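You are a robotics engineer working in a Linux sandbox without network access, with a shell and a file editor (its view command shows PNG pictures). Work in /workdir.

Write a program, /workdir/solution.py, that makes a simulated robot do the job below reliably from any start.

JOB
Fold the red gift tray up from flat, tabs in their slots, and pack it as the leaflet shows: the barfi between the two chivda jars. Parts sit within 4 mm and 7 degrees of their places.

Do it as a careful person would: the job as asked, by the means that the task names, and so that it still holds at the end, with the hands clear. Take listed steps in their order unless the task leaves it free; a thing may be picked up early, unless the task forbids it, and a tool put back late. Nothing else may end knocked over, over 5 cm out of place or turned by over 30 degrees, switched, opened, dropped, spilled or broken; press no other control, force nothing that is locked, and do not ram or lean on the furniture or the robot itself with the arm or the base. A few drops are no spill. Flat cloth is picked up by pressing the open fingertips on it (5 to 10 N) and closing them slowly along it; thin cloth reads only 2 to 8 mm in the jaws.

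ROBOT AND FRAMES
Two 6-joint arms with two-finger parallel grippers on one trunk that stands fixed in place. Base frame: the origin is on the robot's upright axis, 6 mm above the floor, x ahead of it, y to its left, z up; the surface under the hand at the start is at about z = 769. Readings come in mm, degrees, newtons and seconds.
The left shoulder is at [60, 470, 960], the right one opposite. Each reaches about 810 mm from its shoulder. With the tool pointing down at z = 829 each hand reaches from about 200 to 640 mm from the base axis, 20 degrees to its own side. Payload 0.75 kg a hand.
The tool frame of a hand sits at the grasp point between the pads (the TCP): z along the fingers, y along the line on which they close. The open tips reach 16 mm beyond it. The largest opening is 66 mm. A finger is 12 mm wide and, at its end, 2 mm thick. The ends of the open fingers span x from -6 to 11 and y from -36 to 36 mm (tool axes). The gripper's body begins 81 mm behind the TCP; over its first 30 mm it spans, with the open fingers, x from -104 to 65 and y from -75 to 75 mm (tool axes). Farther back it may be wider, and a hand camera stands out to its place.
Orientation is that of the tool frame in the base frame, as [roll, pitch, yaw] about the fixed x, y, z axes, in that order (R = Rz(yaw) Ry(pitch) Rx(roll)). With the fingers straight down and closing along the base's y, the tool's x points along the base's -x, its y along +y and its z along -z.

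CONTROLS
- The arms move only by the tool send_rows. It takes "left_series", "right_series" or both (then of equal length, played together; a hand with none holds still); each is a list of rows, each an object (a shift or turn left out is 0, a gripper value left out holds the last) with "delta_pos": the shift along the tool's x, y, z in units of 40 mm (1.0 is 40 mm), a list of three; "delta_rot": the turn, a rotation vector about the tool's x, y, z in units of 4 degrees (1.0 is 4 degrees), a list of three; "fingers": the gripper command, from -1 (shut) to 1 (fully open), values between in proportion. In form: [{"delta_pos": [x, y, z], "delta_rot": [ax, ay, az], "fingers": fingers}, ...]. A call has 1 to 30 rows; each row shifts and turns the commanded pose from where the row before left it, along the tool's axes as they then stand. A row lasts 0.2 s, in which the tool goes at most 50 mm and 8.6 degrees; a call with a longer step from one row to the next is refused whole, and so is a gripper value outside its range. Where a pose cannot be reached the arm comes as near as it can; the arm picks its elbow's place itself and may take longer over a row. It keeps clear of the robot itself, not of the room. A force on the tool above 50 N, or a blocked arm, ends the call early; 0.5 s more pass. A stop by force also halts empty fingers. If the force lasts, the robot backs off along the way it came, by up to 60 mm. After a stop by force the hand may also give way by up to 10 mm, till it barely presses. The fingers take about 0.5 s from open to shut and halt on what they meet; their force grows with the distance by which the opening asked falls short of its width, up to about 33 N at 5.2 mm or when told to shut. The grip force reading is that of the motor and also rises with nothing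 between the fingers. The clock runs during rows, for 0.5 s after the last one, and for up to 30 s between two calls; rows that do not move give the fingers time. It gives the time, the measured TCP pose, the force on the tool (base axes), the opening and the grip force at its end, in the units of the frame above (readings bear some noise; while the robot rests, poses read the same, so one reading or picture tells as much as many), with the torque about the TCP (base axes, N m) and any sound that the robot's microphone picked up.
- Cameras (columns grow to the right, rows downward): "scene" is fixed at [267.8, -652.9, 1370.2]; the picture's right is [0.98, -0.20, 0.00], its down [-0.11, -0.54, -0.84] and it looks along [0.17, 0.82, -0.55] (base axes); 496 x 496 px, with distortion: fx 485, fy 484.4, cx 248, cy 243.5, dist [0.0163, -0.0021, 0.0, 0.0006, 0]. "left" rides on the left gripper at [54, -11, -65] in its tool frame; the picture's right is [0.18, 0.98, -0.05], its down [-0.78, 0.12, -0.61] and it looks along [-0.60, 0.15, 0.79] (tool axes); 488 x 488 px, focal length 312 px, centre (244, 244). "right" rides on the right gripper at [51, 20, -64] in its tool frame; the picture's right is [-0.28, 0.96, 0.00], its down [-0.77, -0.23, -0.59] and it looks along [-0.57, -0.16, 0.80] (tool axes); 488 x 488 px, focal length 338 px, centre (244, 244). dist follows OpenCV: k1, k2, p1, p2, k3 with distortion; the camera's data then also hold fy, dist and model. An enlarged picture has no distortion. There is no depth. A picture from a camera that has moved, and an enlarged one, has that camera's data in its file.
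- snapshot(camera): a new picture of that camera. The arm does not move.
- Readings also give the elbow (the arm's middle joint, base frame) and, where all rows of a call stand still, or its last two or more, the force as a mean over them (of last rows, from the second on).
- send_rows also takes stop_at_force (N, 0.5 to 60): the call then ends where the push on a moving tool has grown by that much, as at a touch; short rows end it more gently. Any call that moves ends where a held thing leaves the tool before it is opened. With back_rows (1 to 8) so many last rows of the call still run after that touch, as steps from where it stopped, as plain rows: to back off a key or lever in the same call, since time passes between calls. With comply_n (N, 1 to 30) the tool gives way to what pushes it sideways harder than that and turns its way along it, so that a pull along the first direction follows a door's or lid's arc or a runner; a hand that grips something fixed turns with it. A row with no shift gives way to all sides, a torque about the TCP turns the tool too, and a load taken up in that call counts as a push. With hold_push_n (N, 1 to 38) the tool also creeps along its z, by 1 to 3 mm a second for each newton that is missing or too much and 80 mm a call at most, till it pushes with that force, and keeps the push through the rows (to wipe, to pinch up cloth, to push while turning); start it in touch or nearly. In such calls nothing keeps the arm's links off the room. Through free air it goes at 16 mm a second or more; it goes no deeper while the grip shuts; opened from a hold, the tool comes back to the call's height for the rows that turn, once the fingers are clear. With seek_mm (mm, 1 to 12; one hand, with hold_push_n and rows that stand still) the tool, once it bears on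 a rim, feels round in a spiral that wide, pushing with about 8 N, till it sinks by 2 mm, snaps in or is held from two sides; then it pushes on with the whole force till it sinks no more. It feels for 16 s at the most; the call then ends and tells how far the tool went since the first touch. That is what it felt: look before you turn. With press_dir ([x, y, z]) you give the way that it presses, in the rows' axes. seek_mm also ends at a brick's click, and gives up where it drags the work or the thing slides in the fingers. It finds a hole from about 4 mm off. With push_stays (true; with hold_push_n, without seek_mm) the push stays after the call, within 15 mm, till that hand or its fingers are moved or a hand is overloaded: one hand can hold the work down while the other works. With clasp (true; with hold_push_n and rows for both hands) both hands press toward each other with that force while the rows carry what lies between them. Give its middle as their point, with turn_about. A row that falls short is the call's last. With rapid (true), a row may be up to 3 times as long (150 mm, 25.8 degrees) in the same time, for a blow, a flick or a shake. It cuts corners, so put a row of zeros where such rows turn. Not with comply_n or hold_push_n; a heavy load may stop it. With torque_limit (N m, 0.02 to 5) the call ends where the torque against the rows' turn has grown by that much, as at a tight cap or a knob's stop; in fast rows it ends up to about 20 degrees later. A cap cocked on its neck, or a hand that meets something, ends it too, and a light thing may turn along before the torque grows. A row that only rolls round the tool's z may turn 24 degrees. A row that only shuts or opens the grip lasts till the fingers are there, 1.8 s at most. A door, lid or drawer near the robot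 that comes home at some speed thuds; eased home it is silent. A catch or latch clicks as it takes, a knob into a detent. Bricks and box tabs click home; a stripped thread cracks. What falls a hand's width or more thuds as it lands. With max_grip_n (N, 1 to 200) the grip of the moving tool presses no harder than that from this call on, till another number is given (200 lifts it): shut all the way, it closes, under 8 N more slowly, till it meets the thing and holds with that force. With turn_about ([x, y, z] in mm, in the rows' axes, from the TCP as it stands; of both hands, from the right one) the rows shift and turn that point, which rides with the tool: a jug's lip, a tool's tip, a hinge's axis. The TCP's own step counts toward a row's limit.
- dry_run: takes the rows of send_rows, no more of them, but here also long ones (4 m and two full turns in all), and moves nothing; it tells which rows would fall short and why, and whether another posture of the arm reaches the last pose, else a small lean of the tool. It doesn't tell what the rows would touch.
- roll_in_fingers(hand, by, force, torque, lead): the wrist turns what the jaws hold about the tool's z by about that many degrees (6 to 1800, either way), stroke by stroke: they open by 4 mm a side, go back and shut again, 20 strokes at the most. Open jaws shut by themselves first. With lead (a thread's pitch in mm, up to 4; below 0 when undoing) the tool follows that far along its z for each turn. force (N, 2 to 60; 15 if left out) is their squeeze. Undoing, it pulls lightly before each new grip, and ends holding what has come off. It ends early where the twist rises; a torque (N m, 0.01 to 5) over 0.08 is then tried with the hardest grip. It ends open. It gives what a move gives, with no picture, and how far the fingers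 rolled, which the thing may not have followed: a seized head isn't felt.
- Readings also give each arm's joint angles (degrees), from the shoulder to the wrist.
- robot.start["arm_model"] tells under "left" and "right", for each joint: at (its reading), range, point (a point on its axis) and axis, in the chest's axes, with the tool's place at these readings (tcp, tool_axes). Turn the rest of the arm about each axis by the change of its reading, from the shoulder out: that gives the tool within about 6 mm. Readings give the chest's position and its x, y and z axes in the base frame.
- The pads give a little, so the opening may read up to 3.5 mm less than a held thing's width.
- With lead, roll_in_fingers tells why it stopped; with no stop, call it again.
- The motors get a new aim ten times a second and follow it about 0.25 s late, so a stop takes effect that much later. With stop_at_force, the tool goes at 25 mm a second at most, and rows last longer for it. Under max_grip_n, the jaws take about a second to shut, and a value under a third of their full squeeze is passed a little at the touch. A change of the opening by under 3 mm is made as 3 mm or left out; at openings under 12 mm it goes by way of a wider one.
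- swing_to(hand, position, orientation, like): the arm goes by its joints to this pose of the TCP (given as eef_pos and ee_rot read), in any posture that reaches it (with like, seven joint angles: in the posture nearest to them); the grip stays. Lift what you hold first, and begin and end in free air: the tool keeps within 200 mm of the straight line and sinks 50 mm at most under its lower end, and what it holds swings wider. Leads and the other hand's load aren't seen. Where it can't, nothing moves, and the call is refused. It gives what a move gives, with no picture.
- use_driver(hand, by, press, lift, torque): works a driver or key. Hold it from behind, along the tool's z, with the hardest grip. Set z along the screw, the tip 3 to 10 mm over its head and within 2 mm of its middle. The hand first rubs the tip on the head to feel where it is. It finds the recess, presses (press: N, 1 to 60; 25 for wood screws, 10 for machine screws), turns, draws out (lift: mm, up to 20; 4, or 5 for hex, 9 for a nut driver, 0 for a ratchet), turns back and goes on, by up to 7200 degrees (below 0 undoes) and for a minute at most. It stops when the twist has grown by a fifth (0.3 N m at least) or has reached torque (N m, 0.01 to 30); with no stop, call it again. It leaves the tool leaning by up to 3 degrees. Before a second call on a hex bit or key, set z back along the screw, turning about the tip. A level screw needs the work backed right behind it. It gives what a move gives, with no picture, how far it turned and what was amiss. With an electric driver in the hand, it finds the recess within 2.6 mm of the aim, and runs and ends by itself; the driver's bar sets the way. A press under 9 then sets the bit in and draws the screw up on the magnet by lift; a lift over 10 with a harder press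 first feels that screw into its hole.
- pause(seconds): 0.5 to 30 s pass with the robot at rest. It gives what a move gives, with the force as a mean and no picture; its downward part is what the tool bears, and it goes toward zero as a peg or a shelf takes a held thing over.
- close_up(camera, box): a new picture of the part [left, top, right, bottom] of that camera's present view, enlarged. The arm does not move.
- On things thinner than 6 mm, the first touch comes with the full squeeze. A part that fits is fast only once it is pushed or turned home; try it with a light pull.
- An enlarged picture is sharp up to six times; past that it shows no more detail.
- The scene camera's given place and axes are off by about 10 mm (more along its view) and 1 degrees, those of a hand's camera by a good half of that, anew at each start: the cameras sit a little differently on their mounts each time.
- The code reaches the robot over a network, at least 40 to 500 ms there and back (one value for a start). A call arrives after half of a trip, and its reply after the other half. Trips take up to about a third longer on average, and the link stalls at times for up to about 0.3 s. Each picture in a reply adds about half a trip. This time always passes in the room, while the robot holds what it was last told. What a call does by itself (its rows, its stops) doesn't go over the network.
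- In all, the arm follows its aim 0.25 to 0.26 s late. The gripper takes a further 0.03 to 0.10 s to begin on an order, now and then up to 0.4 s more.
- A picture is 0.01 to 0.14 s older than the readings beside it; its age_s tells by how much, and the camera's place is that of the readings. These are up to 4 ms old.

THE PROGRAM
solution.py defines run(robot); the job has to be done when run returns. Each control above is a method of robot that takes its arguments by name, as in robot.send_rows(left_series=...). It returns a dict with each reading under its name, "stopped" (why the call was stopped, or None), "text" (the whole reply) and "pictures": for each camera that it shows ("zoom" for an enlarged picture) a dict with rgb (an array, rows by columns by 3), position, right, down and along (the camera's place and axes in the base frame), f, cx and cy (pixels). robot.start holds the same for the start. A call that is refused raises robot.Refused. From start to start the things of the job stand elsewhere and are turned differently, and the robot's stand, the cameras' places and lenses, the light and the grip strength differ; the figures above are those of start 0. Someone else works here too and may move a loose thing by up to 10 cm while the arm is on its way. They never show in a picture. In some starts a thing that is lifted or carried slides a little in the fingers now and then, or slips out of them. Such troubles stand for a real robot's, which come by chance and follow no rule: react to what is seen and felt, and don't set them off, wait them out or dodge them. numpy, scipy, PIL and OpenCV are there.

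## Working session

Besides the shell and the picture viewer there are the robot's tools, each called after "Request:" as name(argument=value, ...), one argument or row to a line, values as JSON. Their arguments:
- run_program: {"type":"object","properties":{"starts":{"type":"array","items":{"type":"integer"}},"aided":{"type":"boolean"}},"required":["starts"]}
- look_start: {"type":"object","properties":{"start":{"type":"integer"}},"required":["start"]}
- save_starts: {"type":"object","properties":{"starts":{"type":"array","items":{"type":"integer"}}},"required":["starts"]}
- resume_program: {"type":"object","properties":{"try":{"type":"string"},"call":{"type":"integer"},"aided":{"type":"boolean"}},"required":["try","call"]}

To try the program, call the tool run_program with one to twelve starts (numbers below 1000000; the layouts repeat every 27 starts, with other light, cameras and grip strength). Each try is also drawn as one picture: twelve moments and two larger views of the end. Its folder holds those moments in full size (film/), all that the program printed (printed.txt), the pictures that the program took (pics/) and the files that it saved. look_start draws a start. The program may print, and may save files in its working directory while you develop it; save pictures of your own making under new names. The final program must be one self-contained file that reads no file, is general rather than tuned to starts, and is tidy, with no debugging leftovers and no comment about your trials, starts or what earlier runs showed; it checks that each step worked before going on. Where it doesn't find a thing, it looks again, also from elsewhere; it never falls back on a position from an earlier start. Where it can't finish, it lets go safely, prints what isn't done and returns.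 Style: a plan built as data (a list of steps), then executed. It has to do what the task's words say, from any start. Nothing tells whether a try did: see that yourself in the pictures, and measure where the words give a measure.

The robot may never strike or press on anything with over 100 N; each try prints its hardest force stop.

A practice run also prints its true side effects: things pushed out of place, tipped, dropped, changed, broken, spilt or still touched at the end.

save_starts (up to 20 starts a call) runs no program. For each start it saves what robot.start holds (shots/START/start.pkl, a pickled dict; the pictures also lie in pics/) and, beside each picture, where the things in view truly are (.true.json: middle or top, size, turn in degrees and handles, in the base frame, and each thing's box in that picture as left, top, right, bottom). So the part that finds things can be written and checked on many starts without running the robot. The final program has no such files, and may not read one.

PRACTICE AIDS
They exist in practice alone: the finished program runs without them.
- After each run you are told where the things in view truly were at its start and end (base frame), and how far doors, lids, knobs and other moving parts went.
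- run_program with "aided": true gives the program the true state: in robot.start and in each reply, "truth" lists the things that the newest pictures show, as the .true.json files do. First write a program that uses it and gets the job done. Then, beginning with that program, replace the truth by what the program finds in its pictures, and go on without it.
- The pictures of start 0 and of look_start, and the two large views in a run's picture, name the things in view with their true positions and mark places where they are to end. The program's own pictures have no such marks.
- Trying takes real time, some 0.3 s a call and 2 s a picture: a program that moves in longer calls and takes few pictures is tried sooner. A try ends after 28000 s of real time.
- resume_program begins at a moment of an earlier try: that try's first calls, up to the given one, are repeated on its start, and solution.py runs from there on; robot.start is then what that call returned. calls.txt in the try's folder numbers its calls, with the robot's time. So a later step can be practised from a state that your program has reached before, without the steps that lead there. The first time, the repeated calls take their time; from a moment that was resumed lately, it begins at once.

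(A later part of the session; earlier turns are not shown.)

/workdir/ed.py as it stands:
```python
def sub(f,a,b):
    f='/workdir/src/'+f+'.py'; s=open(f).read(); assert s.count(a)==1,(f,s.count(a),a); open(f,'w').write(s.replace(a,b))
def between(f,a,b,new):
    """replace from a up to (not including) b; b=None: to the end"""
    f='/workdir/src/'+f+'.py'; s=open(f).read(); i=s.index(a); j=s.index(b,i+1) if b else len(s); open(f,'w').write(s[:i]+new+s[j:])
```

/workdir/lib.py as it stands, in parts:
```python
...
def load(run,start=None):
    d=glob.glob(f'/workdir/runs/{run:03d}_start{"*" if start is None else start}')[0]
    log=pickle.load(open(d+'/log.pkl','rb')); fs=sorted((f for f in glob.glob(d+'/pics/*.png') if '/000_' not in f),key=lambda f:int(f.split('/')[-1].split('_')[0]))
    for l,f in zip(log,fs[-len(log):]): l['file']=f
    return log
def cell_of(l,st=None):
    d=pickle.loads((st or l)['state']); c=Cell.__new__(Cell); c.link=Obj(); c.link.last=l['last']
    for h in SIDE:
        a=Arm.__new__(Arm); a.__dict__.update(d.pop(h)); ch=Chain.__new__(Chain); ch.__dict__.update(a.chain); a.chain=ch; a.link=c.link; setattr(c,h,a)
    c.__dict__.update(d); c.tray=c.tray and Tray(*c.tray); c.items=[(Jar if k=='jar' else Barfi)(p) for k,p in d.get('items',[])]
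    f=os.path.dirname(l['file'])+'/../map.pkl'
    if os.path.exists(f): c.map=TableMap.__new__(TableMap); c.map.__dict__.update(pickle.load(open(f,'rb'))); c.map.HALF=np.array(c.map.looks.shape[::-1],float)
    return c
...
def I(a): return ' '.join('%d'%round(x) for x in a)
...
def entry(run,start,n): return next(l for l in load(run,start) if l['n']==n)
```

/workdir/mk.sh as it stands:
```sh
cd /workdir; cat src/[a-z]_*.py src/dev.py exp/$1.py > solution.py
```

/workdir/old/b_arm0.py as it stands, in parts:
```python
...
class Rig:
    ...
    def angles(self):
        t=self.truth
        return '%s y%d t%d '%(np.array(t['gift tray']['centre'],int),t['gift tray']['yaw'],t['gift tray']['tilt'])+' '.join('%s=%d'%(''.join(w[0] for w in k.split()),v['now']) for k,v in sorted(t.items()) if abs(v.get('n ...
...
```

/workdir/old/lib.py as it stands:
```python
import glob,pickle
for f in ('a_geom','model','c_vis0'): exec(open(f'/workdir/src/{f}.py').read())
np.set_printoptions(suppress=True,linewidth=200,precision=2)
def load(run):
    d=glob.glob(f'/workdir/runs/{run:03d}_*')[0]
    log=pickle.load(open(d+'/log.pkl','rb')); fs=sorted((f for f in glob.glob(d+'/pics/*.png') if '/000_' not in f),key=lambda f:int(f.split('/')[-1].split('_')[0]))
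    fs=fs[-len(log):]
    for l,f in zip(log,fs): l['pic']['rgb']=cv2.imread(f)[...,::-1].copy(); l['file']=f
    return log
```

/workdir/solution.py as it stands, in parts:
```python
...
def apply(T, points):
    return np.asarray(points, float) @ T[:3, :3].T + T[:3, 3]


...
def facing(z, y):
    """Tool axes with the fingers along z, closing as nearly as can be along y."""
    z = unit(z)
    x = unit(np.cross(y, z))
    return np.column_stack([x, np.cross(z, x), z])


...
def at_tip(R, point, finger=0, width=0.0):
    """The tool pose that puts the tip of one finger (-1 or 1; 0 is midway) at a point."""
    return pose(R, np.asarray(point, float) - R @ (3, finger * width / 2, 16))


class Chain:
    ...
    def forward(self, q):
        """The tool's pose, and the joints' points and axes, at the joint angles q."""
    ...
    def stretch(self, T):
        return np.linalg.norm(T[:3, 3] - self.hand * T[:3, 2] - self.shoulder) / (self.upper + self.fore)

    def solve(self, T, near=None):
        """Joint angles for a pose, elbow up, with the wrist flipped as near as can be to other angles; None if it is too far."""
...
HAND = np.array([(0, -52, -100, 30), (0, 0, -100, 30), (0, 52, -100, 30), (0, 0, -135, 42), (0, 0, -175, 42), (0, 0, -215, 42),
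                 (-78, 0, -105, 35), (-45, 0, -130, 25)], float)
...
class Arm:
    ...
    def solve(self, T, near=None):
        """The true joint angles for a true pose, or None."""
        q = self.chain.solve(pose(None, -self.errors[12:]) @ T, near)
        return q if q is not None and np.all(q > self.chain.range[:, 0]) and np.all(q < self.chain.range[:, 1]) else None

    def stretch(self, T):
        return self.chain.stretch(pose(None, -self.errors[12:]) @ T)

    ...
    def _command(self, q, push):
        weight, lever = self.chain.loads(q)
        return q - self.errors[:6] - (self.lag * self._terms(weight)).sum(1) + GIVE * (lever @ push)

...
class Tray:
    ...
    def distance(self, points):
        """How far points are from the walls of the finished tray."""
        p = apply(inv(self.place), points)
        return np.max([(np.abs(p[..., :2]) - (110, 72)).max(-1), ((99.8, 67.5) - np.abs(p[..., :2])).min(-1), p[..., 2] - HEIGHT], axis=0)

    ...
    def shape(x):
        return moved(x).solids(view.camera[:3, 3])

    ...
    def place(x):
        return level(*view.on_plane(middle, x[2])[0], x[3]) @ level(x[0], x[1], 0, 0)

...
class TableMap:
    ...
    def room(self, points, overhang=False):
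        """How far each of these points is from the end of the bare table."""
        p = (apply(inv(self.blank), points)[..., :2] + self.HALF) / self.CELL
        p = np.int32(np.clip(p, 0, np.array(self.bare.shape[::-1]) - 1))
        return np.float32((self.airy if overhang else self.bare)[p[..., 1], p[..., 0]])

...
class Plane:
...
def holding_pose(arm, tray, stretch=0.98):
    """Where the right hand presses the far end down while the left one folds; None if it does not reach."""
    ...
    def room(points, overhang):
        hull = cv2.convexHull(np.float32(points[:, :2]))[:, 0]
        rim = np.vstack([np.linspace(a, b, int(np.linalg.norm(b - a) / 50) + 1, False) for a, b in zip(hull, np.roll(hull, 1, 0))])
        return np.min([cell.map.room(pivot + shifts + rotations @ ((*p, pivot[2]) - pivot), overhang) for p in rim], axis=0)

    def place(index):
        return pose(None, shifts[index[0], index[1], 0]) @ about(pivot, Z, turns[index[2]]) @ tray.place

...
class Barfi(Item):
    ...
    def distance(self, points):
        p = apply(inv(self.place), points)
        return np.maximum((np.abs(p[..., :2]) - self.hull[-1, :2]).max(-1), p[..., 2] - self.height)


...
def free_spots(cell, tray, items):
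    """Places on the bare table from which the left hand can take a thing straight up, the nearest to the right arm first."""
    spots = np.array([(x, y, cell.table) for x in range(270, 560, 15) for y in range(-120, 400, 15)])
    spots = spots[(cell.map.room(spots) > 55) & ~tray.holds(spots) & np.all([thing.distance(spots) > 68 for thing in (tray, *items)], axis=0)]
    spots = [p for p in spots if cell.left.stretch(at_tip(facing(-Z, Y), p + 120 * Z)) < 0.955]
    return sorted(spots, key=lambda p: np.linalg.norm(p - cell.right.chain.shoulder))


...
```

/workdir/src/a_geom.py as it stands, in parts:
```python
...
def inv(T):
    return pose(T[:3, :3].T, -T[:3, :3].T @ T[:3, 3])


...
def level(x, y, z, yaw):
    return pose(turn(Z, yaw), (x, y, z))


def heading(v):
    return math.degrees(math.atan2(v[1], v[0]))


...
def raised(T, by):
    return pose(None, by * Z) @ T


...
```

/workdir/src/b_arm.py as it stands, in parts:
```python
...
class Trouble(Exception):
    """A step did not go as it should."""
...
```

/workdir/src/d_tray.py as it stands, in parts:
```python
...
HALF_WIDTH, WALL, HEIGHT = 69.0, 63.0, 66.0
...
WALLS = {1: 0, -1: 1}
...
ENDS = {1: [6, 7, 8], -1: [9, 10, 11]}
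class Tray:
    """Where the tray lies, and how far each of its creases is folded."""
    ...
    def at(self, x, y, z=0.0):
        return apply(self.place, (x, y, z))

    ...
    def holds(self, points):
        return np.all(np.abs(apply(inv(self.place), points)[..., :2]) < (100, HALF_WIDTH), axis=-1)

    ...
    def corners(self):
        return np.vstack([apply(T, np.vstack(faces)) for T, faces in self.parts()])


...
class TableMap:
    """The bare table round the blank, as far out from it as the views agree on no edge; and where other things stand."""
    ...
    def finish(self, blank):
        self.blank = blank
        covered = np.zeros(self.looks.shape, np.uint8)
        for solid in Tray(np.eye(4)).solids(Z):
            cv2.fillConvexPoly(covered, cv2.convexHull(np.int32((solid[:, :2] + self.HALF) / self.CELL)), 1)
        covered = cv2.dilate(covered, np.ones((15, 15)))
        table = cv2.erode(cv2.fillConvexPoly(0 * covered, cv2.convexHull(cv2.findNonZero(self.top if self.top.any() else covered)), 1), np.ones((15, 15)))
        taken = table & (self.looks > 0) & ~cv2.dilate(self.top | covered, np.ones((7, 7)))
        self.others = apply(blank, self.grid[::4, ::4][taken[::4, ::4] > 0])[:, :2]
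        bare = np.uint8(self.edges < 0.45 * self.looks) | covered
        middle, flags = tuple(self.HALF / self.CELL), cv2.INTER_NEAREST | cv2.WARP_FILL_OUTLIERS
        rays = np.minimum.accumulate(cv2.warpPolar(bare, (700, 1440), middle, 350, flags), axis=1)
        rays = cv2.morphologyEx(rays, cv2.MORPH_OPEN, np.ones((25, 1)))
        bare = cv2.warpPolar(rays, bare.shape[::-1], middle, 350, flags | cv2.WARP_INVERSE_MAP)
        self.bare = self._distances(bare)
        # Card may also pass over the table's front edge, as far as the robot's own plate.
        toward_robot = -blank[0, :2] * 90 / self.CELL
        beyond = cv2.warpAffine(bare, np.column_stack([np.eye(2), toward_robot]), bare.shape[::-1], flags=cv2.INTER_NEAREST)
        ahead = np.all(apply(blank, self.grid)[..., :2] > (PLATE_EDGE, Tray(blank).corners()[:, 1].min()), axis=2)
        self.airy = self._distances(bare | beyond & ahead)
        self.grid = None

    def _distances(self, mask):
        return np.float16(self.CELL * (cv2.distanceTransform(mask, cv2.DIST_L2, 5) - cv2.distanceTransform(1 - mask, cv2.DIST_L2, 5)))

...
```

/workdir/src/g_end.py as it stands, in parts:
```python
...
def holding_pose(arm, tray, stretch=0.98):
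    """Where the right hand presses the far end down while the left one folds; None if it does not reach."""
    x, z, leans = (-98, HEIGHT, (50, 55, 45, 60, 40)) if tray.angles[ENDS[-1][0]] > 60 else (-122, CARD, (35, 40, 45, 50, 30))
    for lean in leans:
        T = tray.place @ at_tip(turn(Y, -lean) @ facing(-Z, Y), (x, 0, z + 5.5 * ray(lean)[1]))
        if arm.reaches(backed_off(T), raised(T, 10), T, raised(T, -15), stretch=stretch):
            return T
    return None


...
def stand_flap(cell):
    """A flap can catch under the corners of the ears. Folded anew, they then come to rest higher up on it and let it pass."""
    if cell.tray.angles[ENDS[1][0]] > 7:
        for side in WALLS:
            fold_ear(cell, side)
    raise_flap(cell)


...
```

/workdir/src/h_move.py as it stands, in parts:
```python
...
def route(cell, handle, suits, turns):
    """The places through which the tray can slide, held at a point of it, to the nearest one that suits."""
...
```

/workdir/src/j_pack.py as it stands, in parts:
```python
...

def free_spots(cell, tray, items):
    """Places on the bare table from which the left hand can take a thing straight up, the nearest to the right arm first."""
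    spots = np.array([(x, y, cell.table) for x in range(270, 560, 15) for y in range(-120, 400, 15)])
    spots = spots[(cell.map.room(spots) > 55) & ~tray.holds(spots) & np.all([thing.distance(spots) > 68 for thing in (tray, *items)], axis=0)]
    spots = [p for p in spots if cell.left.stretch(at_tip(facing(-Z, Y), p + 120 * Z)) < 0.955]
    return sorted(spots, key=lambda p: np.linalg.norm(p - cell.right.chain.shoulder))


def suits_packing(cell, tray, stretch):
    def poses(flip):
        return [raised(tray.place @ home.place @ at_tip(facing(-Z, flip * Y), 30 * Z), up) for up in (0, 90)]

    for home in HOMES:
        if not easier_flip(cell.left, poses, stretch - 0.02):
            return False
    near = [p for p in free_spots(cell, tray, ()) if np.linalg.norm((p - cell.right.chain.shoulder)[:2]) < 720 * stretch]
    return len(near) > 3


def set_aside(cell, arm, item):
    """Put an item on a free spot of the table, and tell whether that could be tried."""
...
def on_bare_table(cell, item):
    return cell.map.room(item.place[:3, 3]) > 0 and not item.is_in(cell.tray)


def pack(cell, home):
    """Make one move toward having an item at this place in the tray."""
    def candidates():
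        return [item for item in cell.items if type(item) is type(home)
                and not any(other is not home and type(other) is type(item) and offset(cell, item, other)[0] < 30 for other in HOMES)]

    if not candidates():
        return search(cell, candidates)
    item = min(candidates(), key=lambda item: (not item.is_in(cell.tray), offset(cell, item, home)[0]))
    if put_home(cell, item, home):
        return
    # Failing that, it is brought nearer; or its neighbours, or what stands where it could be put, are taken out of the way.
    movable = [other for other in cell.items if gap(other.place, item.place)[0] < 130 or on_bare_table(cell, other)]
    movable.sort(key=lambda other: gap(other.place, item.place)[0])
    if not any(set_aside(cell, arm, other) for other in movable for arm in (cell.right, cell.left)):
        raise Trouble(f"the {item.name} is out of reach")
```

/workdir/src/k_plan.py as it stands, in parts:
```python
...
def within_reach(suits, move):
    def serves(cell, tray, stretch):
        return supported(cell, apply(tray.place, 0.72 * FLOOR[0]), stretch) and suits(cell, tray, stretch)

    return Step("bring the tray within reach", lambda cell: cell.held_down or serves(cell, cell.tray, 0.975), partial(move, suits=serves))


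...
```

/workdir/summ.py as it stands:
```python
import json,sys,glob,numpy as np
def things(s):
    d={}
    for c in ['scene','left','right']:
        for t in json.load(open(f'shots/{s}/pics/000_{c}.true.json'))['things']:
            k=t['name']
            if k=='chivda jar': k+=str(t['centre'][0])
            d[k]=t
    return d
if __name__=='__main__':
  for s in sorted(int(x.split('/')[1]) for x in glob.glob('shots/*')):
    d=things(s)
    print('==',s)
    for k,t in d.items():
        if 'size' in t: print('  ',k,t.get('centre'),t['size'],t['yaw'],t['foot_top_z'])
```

```bash
cd /workdir && cat > t30.py <<'E'
from lib import *
l=entry(98,45,300); c=cell_of(l); a=c.right; T=holding_pose(a,c.tray); q=a.solve(T); cmd=a._command(q,3*c.tray.place[:3,0]-30*Z); print(a.stretch(T),q,cmd,a.chain.stretch(a.chain.forward(cmd)[0]),np.degrees(a.chain.crook),a.chain.forward(cmd)[0][:3,3]-T[:3,3])
S=a.chain.forward(cmd)[0]; print((apply(S, HAND[:, :3]) - HAND[:, 3:])[:,::2].T)
l=entry(98,48,458); c=cell_of(l); c.placings=[]
sp=free_spots(c,c.tray,[]); print(c.table,len(sp),[I(p[:2]) for p in sp[:30]])
xs=np.arange(200,760,2);ys=np.arange(600,-400,-2)
P=np.array([[(x,y,c.table) for y in ys] for x in xs[::-1]]); r=c.map.room(P); im=np.zeros((*r.shape,3),np.uint8); im[r>0]=(90,90,90); im[r>55]=(160,160,160)
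im[c.tray.distance(P)<0]=(0,0,255)
for p in P[::5,::5].reshape(-1,3):
    u=(int((600-p[1])/2),int((758-p[0])/2))
    if c.left.stretch(at_tip(facing(-Z, Y), p + 120 * Z)) < 0.955 and np.linalg.norm((p - c.right.chain.shoulder)[:2]) < 700: im[u[1],u[0]]=(255,255,0)
for p in sp: cv2.circle(im,(int((600-p[1])/2),int((758-p[0])/2)),1,(0,255,0),-1)
f=cv2.imread(sorted(glob.glob('runs/098_start48/film/*'))[-1])
cv2.imwrite('pics/m1.png',np.hstack([cv2.resize(im,(800,448)),cv2.resize(f,(448*f.shape[1]//f.shape[0],448))]))
E
python3 t30.py; sed -n 1224p solution.py
```

```text
0.8154790740598795 [ 73.33  44.38  81.97 -68.16  12.23  77.39] [ 73.1   45.84  84.43 -71.2   12.24  74.52] 0.8027532139333513 11.23632867722883 [-20.11 -13.99 -30.78]
[[256.41 210.64 164.86 184.77 168.93 153.08 224.02 215.5 ]
 [839.06 834.24 829.41 846.15 873.48 900.81 889.14 892.32]]
794.0409252546491 1 ['555 390']
    arm.go((T, 50, 3 * along - 30 * Z), wait=1)
```

View /workdir/pics/m1.png

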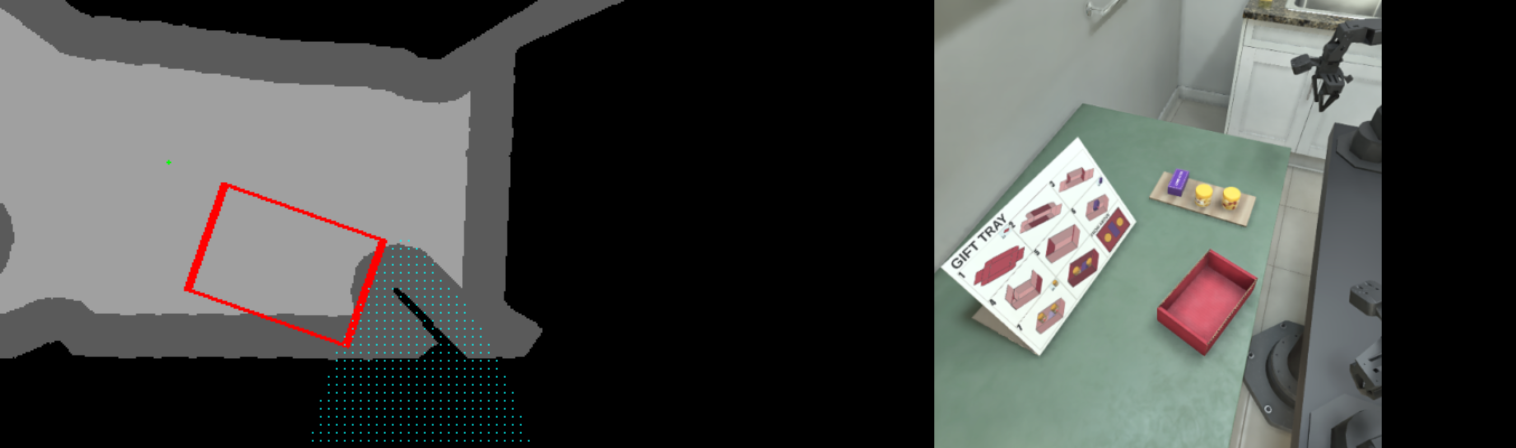

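```bash
cd /workdir && cat > /tmp/e.py <<'E'
import sys; sys.path.insert(0,'/workdir')
from ed import *
sub('d_tray',"""        self.bare = self._distances(bare)
""","""        bare = cv2.morphologyEx(bare, cv2.MORPH_CLOSE, np.ones((9, 9)))
        self.bare = self._distances(bare)
""")
sub('g_end',"raised(T, -15), stretch","raised(T, -24), stretch")
sub('g_end',"""    if cell.tray.angles[ENDS[1][0]] > 7:
""","""    outer, _, inner = cell.tray.angles[ENDS[1]]
    if outer > 7 or inner > 42:
""")
between('j_pack','def free_spots(','def suits_packing','''def free_spots(cell, tray, items, within=np.inf):
    """Places on the bare table from which the left hand can take a thing up, the handiest for both arms first."""
    spots = np.array([(x, y, cell.table) for x in range(270, 560, 15) for y in range(-120, 400, 15)])
    spots = spots[(cell.map.room(spots) > 38) & ~tray.holds(spots) & np.all([thing.distance(spots) > 68 for thing in (tray, *items)], axis=0)]
    strain = np.array([max(0, cell.left.stretch(at_tip(facing(-Z, Y), p + 120 * Z)) - 0.955) for p in spots])
    costs = np.linalg.norm((spots - cell.right.chain.shoulder)[:, :2], axis=1) + 5 * np.maximum(0, 55 - cell.map.room(spots)) + 3000 * strain
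    return [spots[i] for i in np.argsort(costs) if strain[i] < 0.04 and costs[i] < within]


''')
sub('j_pack',"""    near = [p for p in free_spots(cell, tray, ()) if np.linalg.norm((p - cell.right.chain.shoulder)[:2]) < 720 * stretch]
    return len(near) > 3
""","""    return len(free_spots(cell, tray, (), within=720 * stretch)) > 3
""")
sub('j_pack',"""    if not any(set_aside(cell, arm, other) for other in movable for arm in (cell.right, cell.left)):
        raise Trouble(f"the {item.name} is out of reach")
""","""    for other in movable:
        for arm in (cell.left, cell.right) if on_bare_table(cell, other) else (cell.right, cell.left):
            if set_aside(cell, arm, other):
                return
    raise Trouble(f"the {item.name} is out of reach")
""")
E
python3 /tmp/e.py; cat t20.py; cat res.py; ls exp; ls runs | tail -50 | tr '\n' ' '
```

```text
from lib import *
for s,n in ((28,241),(29,318),(30,280),(31,253)):
    l=min(load(82,s),key=lambda l:abs(l['n']-n)); c=cell_of(l); b=c.tray; t0=time.time()
    middle = apply(inv(b.place), b.corners())[:, 0].mean()
    side = min(WALLS, key=lambda side: np.linalg.norm(b.at(middle, side * HALF_WIDTH) - c.left.chain.shoulder))
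    try: P=route(c,(middle, side * HALF_WIDTH, 55),suits_end,np.arange(-240, 241, 10)); print(s,len(P),I(P[-1][:2,3]),I([heading(P[-1][:3,0])]),'%.1fs'%(time.time()-t0))
    except Trouble as e: print(s,e,time.time()-t0)
"""res.py RUN START N EXP : build solution.py that resumes at picture call N"""
from lib import *
import base64,zlib,json
run,st,n=map(int,sys.argv[1:4]); l=entry(run,st,n); d=glob.glob(f'runs/{run:03d}_start{st}')[0]
sp=pickle.load(open(d+'/scene.pkl','rb')) if os.path.exists(d+'/scene.pkl') else pickle.load(open(f'shots/{st}/start.pkl','rb'))['pictures']['scene']
sp=dict(sp,rgb=sp['rgb']*0); m=pickle.load(open(d+'/map.pkl','rb'))
blob=base64.b85encode(zlib.compress(pickle.dumps((l['state'],l['last'],l['truth'],n,sp,{k:m[k] for k in('edges','looks','blank','top') if k in m})))).decode()
os.system('sh mk.sh '+sys.argv[4]); open('solution.py','a').write('\nRESUME=%r\n'%blob); print(d.split('/')[-1],n,len(blob))
e1.py
e10.py
e11.py
e12.py
e13.py
e14.py
e15.py
e16.py
e17.py
e18.py
e2.py
e3.py
e4.py
e5.py
e6.py
e7.py
e8.py
e9.py
082_start31 082_start33 083_start27 084_start27 085_start27 086_start28 086_start29 086_start30 086_start33 087_start28 088_start28 089_start27 090_start28 090_start31 090_start32 090_start34 090_start35 090_start36 091_start36 092_start36 092_start37 092_start38 092_start39 092_start40 092_start41 093_start0 093_start14 093_start18 093_start22 093_start26 093_start4 093_start6 093_start8 094_start38 095_start36 096_start41 096_start42 096_start43 096_start44 096_start45 096_start46 097_start41 097_start43 097_start45 098_start45 098_start47 098_start48 098_start49 098_start50 098_start51 
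```

```bash
cd /workdir && cat > t20.py <<'E'
from lib import *
def remap(c):
    m=c.map; n=TableMap(); n.edges,n.looks,n.top=[np.pad(a,[((N-k)//2,)*2 for N,k in zip(n.top.shape,a.shape)]) for a in (m.edges,m.looks,getattr(m,'top',np.uint8(m.looks>0)))]; n.finish(m.blank); c.map=n
for r,s in eval(sys.argv[1]):
    L=load(r,s); c=cell_of(L[-1]); remap(c); out=[]
    one=Tray(c.tray.place,[89,89,-5,-5,90,90,0,0,0,90,90,90])
    if one.place[1,0]<0: one=Tray(one.place@level(0,0,0,180),one.angles)
    for b,suits in((one,suits_end),(Tray(one.place,[90]*12),suits_packing)):
        c.tray=b; t0=time.time(); st=within_reach(suits,lambda c,suits:suits); serves=st.do(c)
        middle = apply(inv(b.place), b.corners())[:, 0].mean()
        side = min(WALLS, key=lambda side: np.linalg.norm(b.at(middle, side * HALF_WIDTH) - c.left.chain.shoulder))
        try:
            P=route(c,(middle, side * HALF_WIDTH, 55),serves,np.arange(-240, 241, 10)); T=Tray(P[-1],b.angles)
            out.append('done %d path %d to %s tier %s %.0fs'%(bool(st.done(c)),len(P),I([*P[-1][:2,3],heading(P[-1][:3,0])]),next(k for k in(.94,.96,.972) if serves(c,T,k)),time.time()-t0))
        except Trouble as e: out.append(str(e))
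    print(s,int(c.table),*out,[I(p[:2]) for p in free_spots(c,T,())[:2]],sep=' | ')
E
python3 t20.py "[(98,s) for s in (45,47,48,49,50,51)]+[(96,s) for s in (41,42,43,44,46)]+[(92,s) for s in (36,37,38,39,40)]+[(86,30),(90,32)]"
```

```text
45 | 743 | done 1 path 2 to 355 189 60 tier 0.94 1s | done 1 path 1 to 340 174 60 tier 0.94 1s | ['285 -45', '270 -45']
47 | 774 | done 1 path 1 to 367 181 68 tier 0.94 1s | done 1 path 1 to 367 181 68 tier 0.94 1s | ['315 -15', '330 -15']
48 | 794 | done 1 path 1 to 428 244 70 tier 0.94 1s | done 1 path 1 to 428 244 70 tier 0.94 1s | ['390 30', '390 45']
49 | 776 | done 1 path 1 to 364 -13 91 tier 0.94 1s | done 0 path 9 to 392 151 131 tier 0.94 2s | ['345 -15', '330 -15']
50 | 729 | done 0 path 2 to 416 149 104 tier 0.94 1s | done 1 path 1 to 416 161 114 tier 0.94 1s | ['330 -30', '330 -15']
51 | 743 | done 0 path 3 to 429 149 95 tier 0.94 1s | done 1 path 1 to 430 174 115 tier 0.94 1s | ['315 15', '315 0']
41 | 772 | done 0 path 3 to 431 166 103 tier 0.94 1s | done 1 path 1 to 443 206 123 tier 0.94 1s | ['360 0', '375 15']
42 | 757 | done 1 path 1 to 385 198 68 tier 0.94 1s | done 1 path 1 to 385 198 68 tier 0.94 1s | ['330 -15', '345 -15']
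43 | 729 | done 1 path 2 to 350 244 77 tier 0.94 1s | done 1 path 2 to 350 244 77 tier 0.94 1s | ['270 0', '270 15']
44 | 750 | done 0 path 2 to 423 126 107 tier 0.94 1s | done 1 path 1 to 422 154 117 tier 0.94 1s | ['330 -15', '345 -15']
46 | 798 | done 1 path 1 to 389 214 63 tier 0.94 1s | done 1 path 1 to 389 214 63 tier 0.94 1s | ['345 0', '345 15']
36 | 788 | done 0 path 3 to 447 204 93 tier 0.94 1s | done 1 path 1 to 464 229 113 tier 0.94 1s | ['360 0', '360 15']
37 | 734 | done 1 path 2 to 345 299 76 tier 0.94 1s | done 1 path 2 to 345 299 76 tier 0.94 1s | ['285 15', '300 15']
38 | 752 | done 0 path 4 to 387 72 65 tier 0.94 1s | done 1 path 2 to 371 36 35 tier 0.94 1s | ['270 150', '285 150']
39 | 793 | done 1 path 1 to 430 257 85 tier 0.94 1s | done 1 path 1 to 430 257 85 tier 0.94 1s | ['405 60', '405 45']
40 | 730 | done 0 path 2 to 372 196 95 tier 0.94 1s | done 1 path 1 to 374 209 105 tier 0.94 1s | ['345 0', '360 0']
30 | 727 | done 1 path 2 to 356 264 74 tier 0.94 1s | done 1 path 1 to 362 275 84 tier 0.94 1s | ['270 0', '285 0']
32 | 739 | done 1 path 2 to 382 179 95 tier 0.94 1s | done 1 path 1 to 383 192 105 tier 0.94 1s | ['300 -45', '300 -30']
```

```bash
cd /workdir && sh mk.sh e8
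```

```text
(no output)
```

Request:
run_program(
  starts=[36,48,49,52,53,54],
  aided=true,
)

```text
start 36: the program ran to its end; ended at 950 s after 572 calls; force stops 0; side effects: none; picture: runs/099_start36/film.png
truly, at the start (base frame, mm): gift tray middle [536.0, 257.0, 791.0], turned -90.0 degrees; barfi pack middle [571.0, -112.0, 816.0], turned 95.0 degrees; chivda jar middle [398.0, -152.0, 826.0], turned 54.0 degrees; chivda jar middle [492.0, -140.0, 826.0], turned -45.0 degrees; snack board middle [476.0, -141.0, 795.0], turned -74.0 degrees; gift tray right front ear middle [436.0, 122.0, 791.0], turned to 0.0 degrees (shut 90.0, open 0.0); gift tray front wall middle [435.0, 258.0, 791.0], turned to 0.0 degrees (shut 90.0, open 0.0); gift tray right outer wall middle [535.0, 117.0, 791.0], turned to 0.0 degrees (shut 90.0, open 0.0); gift tray right wall top middle [535.0, 83.0, 791.0], turned to 0.0 degrees (shut 90.0, open 0.0); gift tray right inner wall middle [535.0, 48.0, 791.0], turned to 0.0 degrees (shut 90.0, open 0.0); gift tray left front ear middle [437.0, 394.0, 791.0], turned to 0.0 degrees (shut 90.0, open 0.0); gift tray right back ear middle [635.0, 121.0, 791.0], turned to 0.0 degrees (shut 90.0, open 0.0); gift tray back wall middle [636.0, 257.0, 791.0], turned to 0.0 degrees (shut 90.0, open 0.0); gift tray left outer wall middle [536.0, 397.0, 791.0], turned to 0.0 degrees (shut 90.0, open 0.0); kitchen roll middle [710.0, -314.0, 905.0], turned -81.0 degrees; gift tray left wall top middle [536.0, 432.0, 791.0], turned to 0.0 degrees (shut 90.0, open 0.0)
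truly, at the end (base frame, mm): gift tray middle [418.0, 190.0, 791.0], turned 69.0 degrees; barfi pack middle [571.0, -112.0, 816.0], turned 95.0 degrees; chivda jar middle [398.0, -152.0, 826.0], turned 54.0 degrees; chivda jar middle [492.0, -140.0, 826.0], turned -45.0 degrees; gift tray back wall middle [353.0, 214.0, 823.0], turned to 89.0 degrees (shut 90.0, open 0.0); gift tray left back ear middle [345.0, 105.0, 822.0], turned to 89.6 degrees (shut 90.0, open 0.0); gift tray right wall top middle [455.0, 288.0, 854.0], turned to 93.6 degrees (shut 90.0, open 0.0); gift tray left wall top middle [381.0, 91.0, 854.0], turned to 94.9 degrees (shut 90.0, open 0.0); gift tray right inner wall middle [454.0, 284.0, 823.0], turned to 85.8 degrees (shut 90.0, open 0.0); gift tray right outer wall middle [457.0, 291.0, 823.0], turned to 89.6 degrees (shut 90.0, open 0.0); gift tray left inner wall middle [382.0, 95.0, 823.0], turned to 84.6 degrees (shut 90.0, open 0.0); gift tray left outer wall middle [379.0, 88.0, 823.0], turned to 89.6 degrees (shut 90.0, open 0.0); gift tray left front ear middle [417.0, 78.0, 822.0], turned to 89.6 degrees (shut 90.0, open 0.0); gift tray front wall middle [483.0, 165.0, 823.0], turned to 89.0 degrees (shut 90.0, open 0.0); snack board middle [476.0, -141.0, 795.0], turned -74.0 degrees
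truly, parts that move: gift tray right front ear turns from 90 (shut) to 0 (open) degrees: 0 at the start, -17.9 to 134.2 on the way, 89.6 at the end; gift tray front wall turns from 90 (shut) to 0 (open) degrees: 0 at the start, 0 to 143.4 on the way, 89 at the end; gift tray right outer wall turns from 90 (shut) to 0 (open) degrees: 0 at the start, -0.3 to 90.5 on the way, 89.6 at the end; gift tray right wall top turns from 90 (shut) to 0 (open) degrees: 0 at the start, -0.6 to 95.1 on the way, 93.6 at the end; gift tray right inner wall turns from 90 (shut) to 0 (open) degrees: 0 at the start, -0.1 to 141.2 on the way, 85.8 at the end; gift tray left front ear turns from 90 (shut) to 0 (open) degrees: 0 at the start, -17.9 to 133.1 on the way, 89.6 at the end; gift tray right back ear turns from 90 (shut) to 0 (open) degrees: 0 at the start, -15.8 to 126.2 on the way, 89.6 at the end; gift tray back wall turns from 90 (shut) to 0 (open) degrees: 0 at the start, 0 to 143.9 on the way, 89 at the end

start 48: the program ran to its end; ended at 1100 s after 562 calls; force stops 0; side effects: none; picture: runs/099_start48/film.png
truly, at the start (base frame, mm): gift tray middle [555.0, 262.0, 796.0], turned -92.0 degrees; barfi pack middle [616.0, -127.0, 819.0], turned 91.0 degrees; chivda jar middle [443.0, -104.0, 829.0], turned -14.0 degrees; chivda jar middle [524.0, -87.0, 829.0], turned 118.0 degrees; gift tray right front ear middle [450.0, 130.0, 796.0], turned to 0.0 degrees (shut 90.0, open 0.0); gift tray front wall middle [454.0, 266.0, 796.0], turned to 0.0 degrees (shut 90.0, open 0.0); gift tray right outer wall middle [549.0, 122.0, 796.0], turned to 0.0 degrees (shut 90.0, open 0.0); gift tray right wall top middle [548.0, 87.0, 796.0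], turned to 0.0 degrees (shut 90.0, open 0.0); gift tray right inner wall middle [547.0, 53.0, 796.0], turned to 0.0 degrees (shut 90.0, open 0.0); gift tray left front ear middle [461.0, 402.0, 796.0], turned to 0.0 degrees (shut 90.0, open 0.0); snack board middle [529.0, -108.0, 799.0], turned -92.0 degrees; gift tray right back ear middle [649.0, 122.0, 796.0], turned to 0.0 degrees (shut 90.0, open 0.0); gift tray back wall middle [655.0, 258.0, 796.0], turned to 0.0 degrees (shut 90.0, open 0.0); gift tray left outer wall middle [560.0, 402.0, 796.0], turned to 0.0 degrees (shut 90.0, open 0.0)
truly, at the end (base frame, mm): gift tray middle [415.0, 271.0, 796.0], turned 71.0 degrees; barfi pack middle [415.0, 271.0, 813.0], turned 162.0 degrees; chivda jar middle [396.0, 213.0, 823.0], turned -19.0 degrees; chivda jar middle [435.0, 328.0, 823.0], turned 125.0 degrees; gift tray back wall middle [349.0, 294.0, 827.0], turned to 89.2 degrees (shut 90.0, open 0.0); gift tray right back ear middle [413.0, 383.0, 826.0], turned to 89.6 degrees (shut 90.0, open 0.0); gift tray right wall top middle [449.0, 371.0, 858.0], turned to 93.5 degrees (shut 90.0, open 0.0); gift tray left wall top middle [380.0, 172.0, 858.0], turned to 94.8 degrees (shut 90.0, open 0.0); gift tray right inner wall middle [448.0, 367.0, 827.0], turned to 85.8 degrees (shut 90.0, open 0.0); gift tray right outer wall middle [450.0, 374.0, 827.0], turned to 89.6 degrees (shut 90.0, open 0.0); gift tray left inner wall middle [382.0, 175.0, 827.0], turned to 84.5 degrees (shut 90.0, open 0.0); gift tray left outer wall middle [379.0, 169.0, 827.0], turned to 89.6 degrees (shut 90.0, open 0.0); gift tray left front ear middle [417.0, 159.0, 826.0], turned to 89.6 degrees (shut 90.0, open 0.0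); gift tray front wall middle [480.0, 249.0, 827.0], turned to 89.2 degrees (shut 90.0, open 0.0); snack board middle [529.0, -108.0, 799.0], turned -92.0 degrees
truly, parts that move: gift tray right front ear turns from 90 (shut) to 0 (open) degrees: 0 at the start, -19.4 to 134.3 on the way, 89.6 at the end; gift tray front wall turns from 90 (shut) to 0 (open) degrees: 0 at the start, 0 to 143.8 on the way, 89.2 at the end; gift tray right outer wall turns from 90 (shut) to 0 (open) degrees: 0 at the start, -0.3 to 90.5 on the way, 89.6 at the end; gift tray right wall top turns from 90 (shut) to 0 (open) degrees: 0 at the start, -0.1 to 95.1 on the way, 93.5 at the end; gift tray right inner wall turns from 90 (shut) to 0 (open) degrees: 0 at the start, -0.3 to 136.3 on the way, 85.8 at the end; gift tray left front ear turns from 90 (shut) to 0 (open) degrees: 0 at the start, -19.4 to 132.8 on the way, 89.6 at the end; gift tray right back ear turns from 90 (shut) to 0 (open) degrees: 0 at the start, -12.1 to 126.3 on the way, 89.6 at the end; gift tray back wall turns from 90 (shut) to 0 (open) degrees: 0 at the start, 0 to 142.4 on the way, 89.2 at the end

start 49: the program ran to its end; ended at 1040 s after 619 calls; force stops 2, the hardest at 63 N; side effects: none; picture: runs/099_start49/film.png
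truly, at the start (base frame, mm): gift tray middle [453.0, 68.0, 782.0], turned -87.0 degrees; barfi pack middle [582.0, -321.0, 805.0], turned -68.0 degrees; chivda jar middle [400.0, -328.0, 815.0], turned -176.0 degrees; chivda jar middle [510.0, -326.0, 815.0], turned 177.0 degrees; gift tray front wall middle [353.0, 64.0, 782.0], turned to 0.0 degrees (shut 90.0, open 0.0); gift tray right front ear middle [360.0, -72.0, 782.0], turned to 0.0 degrees (shut 90.0, open 0.0); gift tray right outer wall middle [460.0, -72.0, 782.0], turned to 0.0 degrees (shut 90.0, open 0.0); gift tray left front ear middle [348.0, 200.0, 782.0], turned to 0.0 degrees (shut 90.0, open 0.0); gift tray right wall top middle [461.0, -107.0, 782.0], turned to 0.0 degrees (shut 90.0, open 0.0); gift tray left outer wall middle [447.0, 208.0, 782.0], turned to 0.0 degrees (shut 90.0, open 0.0); gift tray back wall middle [554.0, 73.0, 782.0], turned to 0.0 degrees (shut 90.0, open 0.0); gift tray right inner wall middle [463.0, -141.0, 782.0], turned to 0.0 degrees (shut 90.0, open 0.0); gift tray left wall top middle [446.0, 243.0, 782.0], turned to 0.0 degrees (shut 90.0, open 0.0); gift tray right back ear middle [559.0, -63.0, 782.0], turned to 0.0 degrees (shut 90.0, open 0.0); snack board middle [487.0, -340.0, 785.0], turned -85.0 degrees; gift tray left inner wall middle [444.0, 277.0, 782.0], turned to 0.0 degrees (shut 90.0, open 0.0)
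truly, at the end (base frame, mm): gift tray middle [406.0, 157.0, 782.0], turned 117.0 degrees; barfi pack middle [406.0, 157.0, 799.0], turned -153.0 degrees; chivda jar middle [379.0, 212.0, 809.0], turned 180.0 degrees; chivda jar middle [433.0, 104.0, 809.0], turned 172.0 degrees; gift tray right wall top middle [359.0, 251.0, 844.0], turned to 93.7 degrees (shut 90.0, open 0.0); gift tray right outer wall middle [357.0, 254.0, 813.0], turned to 89.6 degrees (shut 90.0, open 0.0); gift tray right inner wall middle [360.0, 248.0, 813.0], turned to 85.7 degrees (shut 90.0, open 0.0); gift tray back wall middle [344.0, 126.0, 813.0], turned to 89.3 degrees (shut 90.0, open 0.0); gift tray front wall middle [468.0, 188.0, 813.0], turned to 89.3 degrees (shut 90.0, open 0.0); kitchen roll middle [488.0, -573.0, 895.0], turned 40.0 degrees; snack board middle [487.0, -340.0, 785.0], turned -85.0 degrees; gift tray left wall top middle [453.0, 63.0, 844.0], turned to 94.3 degrees (shut 90.0, open 0.0); gift tray left inner wall middle [451.0, 66.0, 813.0], turned to 85.0 degrees (shut 90.0, open 0.0); gift tray left outer wall middle [454.0, 60.0, 813.0], turned to 89.6 degrees (shut 90.0, open 0.0); gift tray left front ear middle [487.0, 80.0, 812.0], turned to 89.6 degrees (shut 90.0, open 0.0)
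truly, parts that move: gift tray front wall turns from 90 (shut) to 0 (open) degrees: 0 at the start, 0 to 146.4 on the way, 89.3 at the end; gift tray right front ear turns from 90 (shut) to 0 (open) degrees: 0 at the start, -21.1 to 133.6 on the way, 89.6 at the end; gift tray right outer wall turns from 90 (shut) to 0 (open) degrees: 0 at the start, -0.1 to 90.5 on the way, 89.6 at the end; gift tray left front ear turns from 90 (shut) to 0 (open) degrees: 0 at the start, -21.1 to 133 on the way, 89.6 at the end; gift tray right wall top turns from 90 (shut) to 0 (open) degrees: 0 at the start, -0.3 to 95.1 on the way, 93.7 at the end; gift tray left outer wall turns from 90 (shut) to 0 (open) degrees: 0 at the start, -0.1 to 95 on the way, 89.6 at the end; gift tray back wall turns from 90 (shut) to 0 (open) degrees: 0 at the start, 0 to 142.9 on the way, 89.3 at the end; gift tray right inner wall turns from 90 (shut) to 0 (open) degrees: 0 at the start, -0.1 to 137.7 on the way, 85.7 at the end

start 52: the program ran to its end; ended at 1157 s after 653 calls; force stops 0; side effects: none; picture: runs/099_start52/film.png
truly, at the start (base frame, mm): gift tray middle [400.0, 222.0, 720.0], turned -74.0 degrees; barfi pack middle [509.0, -157.0, 745.0], turned 124.0 degrees; chivda jar middle [374.0, -204.0, 754.0], turned -68.0 degrees; chivda jar middle [455.0, -186.0, 754.0], turned 41.0 degrees; gift tray right outer wall middle [439.0, 87.0, 720.0], turned to 0.0 degrees (shut 90.0, open 0.0); gift tray right front ear middle [343.0, 63.0, 720.0], turned to 0.0 degrees (shut 90.0, open 0.0); gift tray front wall middle [303.0, 193.0, 720.0], turned to 0.0 degrees (shut 90.0, open 0.0); gift tray right wall top middle [449.0, 54.0, 720.0],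 turned to 0.0 degrees (shut 90.0, open 0.0); gift tray right inner wall middle [459.0, 21.0, 720.0], turned to 0.0 degrees (shut 90.0, open 0.0); gift tray right back ear middle [533.0, 119.0, 720.0], turned to 0.0 degrees (shut 90.0, open 0.0); gift tray back wall middle [496.0, 250.0, 720.0], turned to 0.0 degrees (shut 90.0, open 0.0); gift tray left outer wall middle [360.0, 356.0, 720.0], turned to 0.0 degrees (shut 90.0, open 0.0); gift tray left front ear middle [266.0, 324.0, 720.0], turned to 0.0 degrees (shut 90.0, open 0.0); snack board middle [440.0, -182.0, 724.0], turned -80.0 degrees; gift tray left back ear middle [456.0, 380.0, 720.0], turned to 0.0 degrees (shut 90.0, open 0.0); gift tray left wall top middle [350.0, 390.0, 720.0], turned to 0.0 degrees (shut 90.0, open 0.0)
truly, at the end (base frame, mm): gift tray middle [360.0, 122.0, 720.0], turned 72.0 degrees; barfi pack middle [360.0, 121.0, 737.0], turned -17.0 degrees; chivda jar middle [342.0, 65.0, 747.0], turned -8.0 degrees; chivda jar middle [378.0, 181.0, 747.0], turned 107.0 degrees; gift tray back wall middle [294.0, 143.0, 752.0], turned to 89.2 degrees (shut 90.0, open 0.0); gift tray left wall top middle [328.0, 21.0, 783.0], turned to 94.0 degrees (shut 90.0, open 0.0); gift tray right back ear middle [356.0, 233.0, 751.0], turned to 89.6 degrees (shut 90.0, open 0.0); gift tray right wall top middle [392.0, 222.0, 783.0], turned to 93.7 degrees (shut 90.0, open 0.0); gift tray left inner wall middle [329.0, 25.0, 751.0], turned to 85.3 degrees (shut 90.0, open 0.0); gift tray left outer wall middle [327.0, 18.0, 752.0], turned to 89.6 degrees (shut 90.0, open 0.0); gift tray right inner wall middle [391.0, 218.0, 751.0], turned to 85.6 degrees (shut 90.0, open 0.0); gift tray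 right outer wall middle [393.0, 225.0, 752.0], turned to 89.6 degrees (shut 90.0, open 0.0); gift tray left front ear middle [364.0, 10.0, 751.0], turned to 89.6 degrees (shut 90.0, open 0.0); snack board middle [440.0, -182.0, 724.0], turned -80.0 degrees; gift tray right front ear middle [428.0, 210.0, 751.0], turned to 89.6 degrees (shut 90.0, open 0.0); gift tray front wall middle [426.0, 101.0, 752.0], turned to 89.2 degrees (shut 90.0, open 0.0)
truly, parts that move: gift tray right outer wall turns from 90 (shut) to 0 (open) degrees: 0 at the start, -0.1 to 90.5 on the way, 89.6 at the end; gift tray right front ear turns from 90 (shut) to 0 (open) degrees: 0 at the start, -19.1 to 133.5 on the way, 89.6 at the end; gift tray front wall turns from 90 (shut) to 0 (open) degrees: 0 at the start, 0 to 143.5 on the way, 89.2 at the end; gift tray right wall top turns from 90 (shut) to 0 (open) degrees: 0 at the start, -0.5 to 95 on the way, 93.7 at the end; gift tray right inner wall turns from 90 (shut) to 0 (open) degrees: 0 at the start, 0 to 136.2 on the way, 85.6 at the end; gift tray right back ear turns from 90 (shut) to 0 (open) degrees: 0 at the start, -26.4 to 132.2 on the way, 89.6 at the end; gift tray back wall turns from 90 (shut) to 0 (open) degrees: 0 at the start, 0 to 146.4 on the way, 89.2 at the end; gift tray left outer wall turns from 90 (shut) to 0 (open) degrees: 0 at the start, -0.1 to 93.3 on the way, 89.6 at the end

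start 53: the program ran to its end; ended at 978 s after 546 calls; force stops 0; side effects: none; picture: runs/099_start53/film.png
truly, at the start (base frame, mm): gift tray middle [456.0, 303.0, 767.0], turned -71.0 degrees; barfi pack middle [560.0, -118.0, 792.0], turned 12.0 degrees; chivda jar middle [392.0, -71.0, 801.0], turned -37.0 degrees; chivda jar middle [451.0, -105.0, 801.0], turned -70.0 degrees; gift tray front wall middle [361.0, 270.0, 767.0], turned to 0.0 degrees (shut 90.0, open 0.0); gift tray right front ear middle [407.0, 142.0, 767.0], turned to 0.0 degrees (shut 90.0, open 0.0); gift tray right outer wall middle [502.0, 171.0, 767.0], turned to 0.0 degrees (shut 90.0, open 0.0); gift tray right wall top middle [514.0, 138.0, 767.0], turned to 0.0 degrees (shut 90.0, open 0.0); snack board middle [470.0, -97.0, 771.0], turned -105.0 degrees; gift tray left front ear middle [318.0, 398.0, 767.0], turned to 0.0 degrees (shut 90.0, open 0.0); gift tray right inner wall middle [525.0, 105.0, 767.0], turned to 0.0 degrees (shut 90.0, open 0.0); gift tray left outer wall middle [410.0, 435.0, 767.0], turned to 0.0 degrees (shut 90.0, open 0.0); gift tray back wall middle [551.0, 336.0, 767.0], turned to 0.0 degrees (shut 90.0, open 0.0); gift tray right back ear middle [595.0, 207.0, 767.0], turned to 0.0 degrees (shut 90.0, open 0.0); gift tray left wall top middle [399.0, 468.0, 767.0], turned to 0.0 degrees (shut 90.0, open 0.0); gift tray left inner wall middle [387.0, 500.0, 767.0], turned to 0.0 degrees (shut 90.0, open 0.0)
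truly, at the end (base frame, mm): gift tray middle [408.0, 196.0, 767.0], turned 117.0 degrees; barfi pack middle [408.0, 197.0, 785.0], turned 27.0 degrees; chivda jar middle [380.0, 251.0, 794.0], turned -50.0 degrees; chivda jar middle [436.0, 142.0, 794.0], turned -84.0 degrees; gift tray right wall top middle [361.0, 290.0, 830.0], turned to 93.8 degrees (shut 90.0, open 0.0); gift tray right outer wall middle [359.0, 293.0, 799.0], turned to 89.6 degrees (shut 90.0, open 0.0); gift tray right inner wall middle [363.0, 287.0, 799.0], turned to 85.6 degrees (shut 90.0, open 0.0); gift tray back wall middle [346.0, 165.0, 799.0], turned to 89.4 degrees (shut 90.0, open 0.0); press plunger middle [626.0, -366.0, 848.0], turned 126.0 degrees; snack board middle [470.0, -97.0, 771.0], turned -105.0 degrees
truly, parts that move: gift tray front wall turns from 90 (shut) to 0 (open) degrees: 0 at the start, 0 to 145.1 on the way, 89.2 at the end; gift tray right front ear turns from 90 (shut) to 0 (open) degrees: 0 at the start, -22.4 to 133.4 on the way, 89.6 at the end; gift tray right outer wall turns from 90 (shut) to 0 (open) degrees: 0 at the start, -0.1 to 90.5 on the way, 89.6 at the end; gift tray right wall top turns from 90 (shut) to 0 (open) degrees: 0 at the start, -0.4 to 95.1 on the way, 93.8 at the end; gift tray left front ear turns from 90 (shut) to 0 (open) degrees: 0 at the start, -22.4 to 133.4 on the way, 89.6 at the end; gift tray right inner wall turns from 90 (shut) to 0 (open) degrees: 0 at the start, 0 to 135.6 on the way, 85.6 at the end; gift tray left outer wall turns from 90 (shut) to 0 (open) degrees: 0 at the start, -0.1 to 95.7 on the way, 89.6 at the end; gift tray back wall turns from 90 (shut) to 0 (open) degrees: 0 at the start, 0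 to 144.7 on the way, 89.4 at the end

start 54: the program ran to its end; ended at 1041 s after 585 calls; force stops 0; side effects: none; picture: runs/099_start54/film.png
truly, at the start (base frame, mm): gift tray middle [483.0, 211.0, 771.0], turned -60.0 degrees; barfi pack middle [573.0, -141.0, 796.0], turned 17.0 degrees; chivda jar middle [385.0, -188.0, 805.0], turned 149.0 degrees; chivda jar middle [486.0, -158.0, 805.0], turned -61.0 degrees; gift tray front wall middle [396.0, 161.0, 771.0], turned to 0.0 degrees (shut 90.0, open 0.0); gift tray left front ear middle [329.0, 280.0, 771.0], turned to 0.0 degrees (shut 90.0, open 0.0); gift tray right front ear middle [465.0, 44.0, 771.0], turned to 0.0 degrees (shut 90.0, open 0.0); snack board middle [477.0, -167.0, 774.0], turned -65.0 degrees; gift tray left outer wall middle [413.0, 332.0, 771.0], turned to 0.0 degrees (shut 90.0, open 0.0); gift tray left wall top middle [396.0, 363.0, 771.0], turned to 0.0 degrees (shut 90.0, open 0.0); gift tray right outer wall middle [553.0, 90.0, 771.0], turned to 0.0 degrees (shut 90.0, open 0.0); gift tray left inner wall middle [379.0, 392.0, 771.0], turned to 0.0 degrees (shut 90.0, open 0.0); gift tray right wall top middle [570.0, 59.0, 771.0], turned to 0.0 degrees (shut 90.0, open 0.0); gift tray back wall middle [570.0, 261.0, 771.0], turned to 0.0 degrees (shut 90.0, open 0.0); gift tray left back ear middle [502.0, 378.0, 771.0], turned to 0.0 degrees (shut 90.0, open 0.0); gift tray right inner wall middle [587.0, 29.0, 771.0], turned to 0.0 degrees (shut 90.0, open 0.0)
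truly, at the end (base frame, mm): gift tray middle [392.0, 186.0, 771.0], turned 63.0 degrees; barfi pack middle [391.0, 185.0, 788.0], turned -27.0 degrees; chivda jar middle [364.0, 131.0, 798.0], turned 136.0 degrees; chivda jar middle [419.0, 241.0, 798.0], turned -74.0 degrees; gift tray left back ear middle [311.0, 109.0, 801.0], turned to 89.6 degrees (shut 90.0, open 0.0); gift tray left wall top middle [345.0, 92.0, 833.0], turned to 94.8 degrees (shut 90.0, open 0.0); gift tray back wall middle [330.0, 217.0, 802.0], turned to 89.1 degrees (shut 90.0, open 0.0); gift tray left outer wall middle [343.0, 89.0, 802.0], turned to 89.6 degrees (shut 90.0, open 0.0); gift tray left inner wall middle [347.0, 95.0, 802.0], turned to 84.7 degrees (shut 90.0, open 0.0); gift tray left front ear middle [379.0, 75.0, 801.0], turned to 89.6 degrees (shut 90.0, open 0.0); gift tray right wall top middle [439.0, 280.0, 833.0], turned to 93.6 degrees (shut 90.0, open 0.0); snack board middle [477.0, -167.0, 774.0], turned -65.0 degrees; gift tray front wall middle [454.0, 155.0, 802.0], turned to 89.2 degrees (shut 90.0, open 0.0); gift tray right inner wall middle [437.0, 276.0, 802.0], turned to 85.8 degrees (shut 90.0, open 0.0); gift tray right outer wall middle [441.0, 283.0, 802.0], turned to 89.6 degrees (shut 90.0, open 0.0); press plunger middle [659.0, -298.0, 853.0], turned -23.0 degrees
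truly, parts that move: gift tray front wall turns from 90 (shut) to 0 (open) degrees: 0 at the start, 0 to 144.3 on the way, 89.2 at the end; gift tray left front ear turns from 90 (shut) to 0 (open) degrees: 0 at the start, -21.8 to 139.7 on the way, 89.6 at the end; gift tray right front ear turns from 90 (shut) to 0 (open) degrees: 0 at the start, -21.8 to 133.9 on the way, 89.6 at the end; gift tray left outer wall turns from 90 (shut) to 0 (open) degrees: 0 at the start, -0.1 to 94.3 on the way, 89.6 at the end; gift tray left wall top turns from 90 (shut) to 0 (open) degrees: 0 at the start, -0.2 to 95.1 on the way, 94.8 at the end; gift tray right outer wall turns from 90 (shut) to 0 (open) degrees: 0 at the start, -0.2 to 90.5 on the way, 89.6 at the end; gift tray left inner wall turns from 90 (shut) to 0 (open) degrees: 0 at the start, 0 to 123.9 on the way, 84.7 at the end; gift tray right wall top turns from 90 (shut) to 0 (open) degrees: 0 at the start, -0.4 to 95.1 on the way, 93.6 at the end
```

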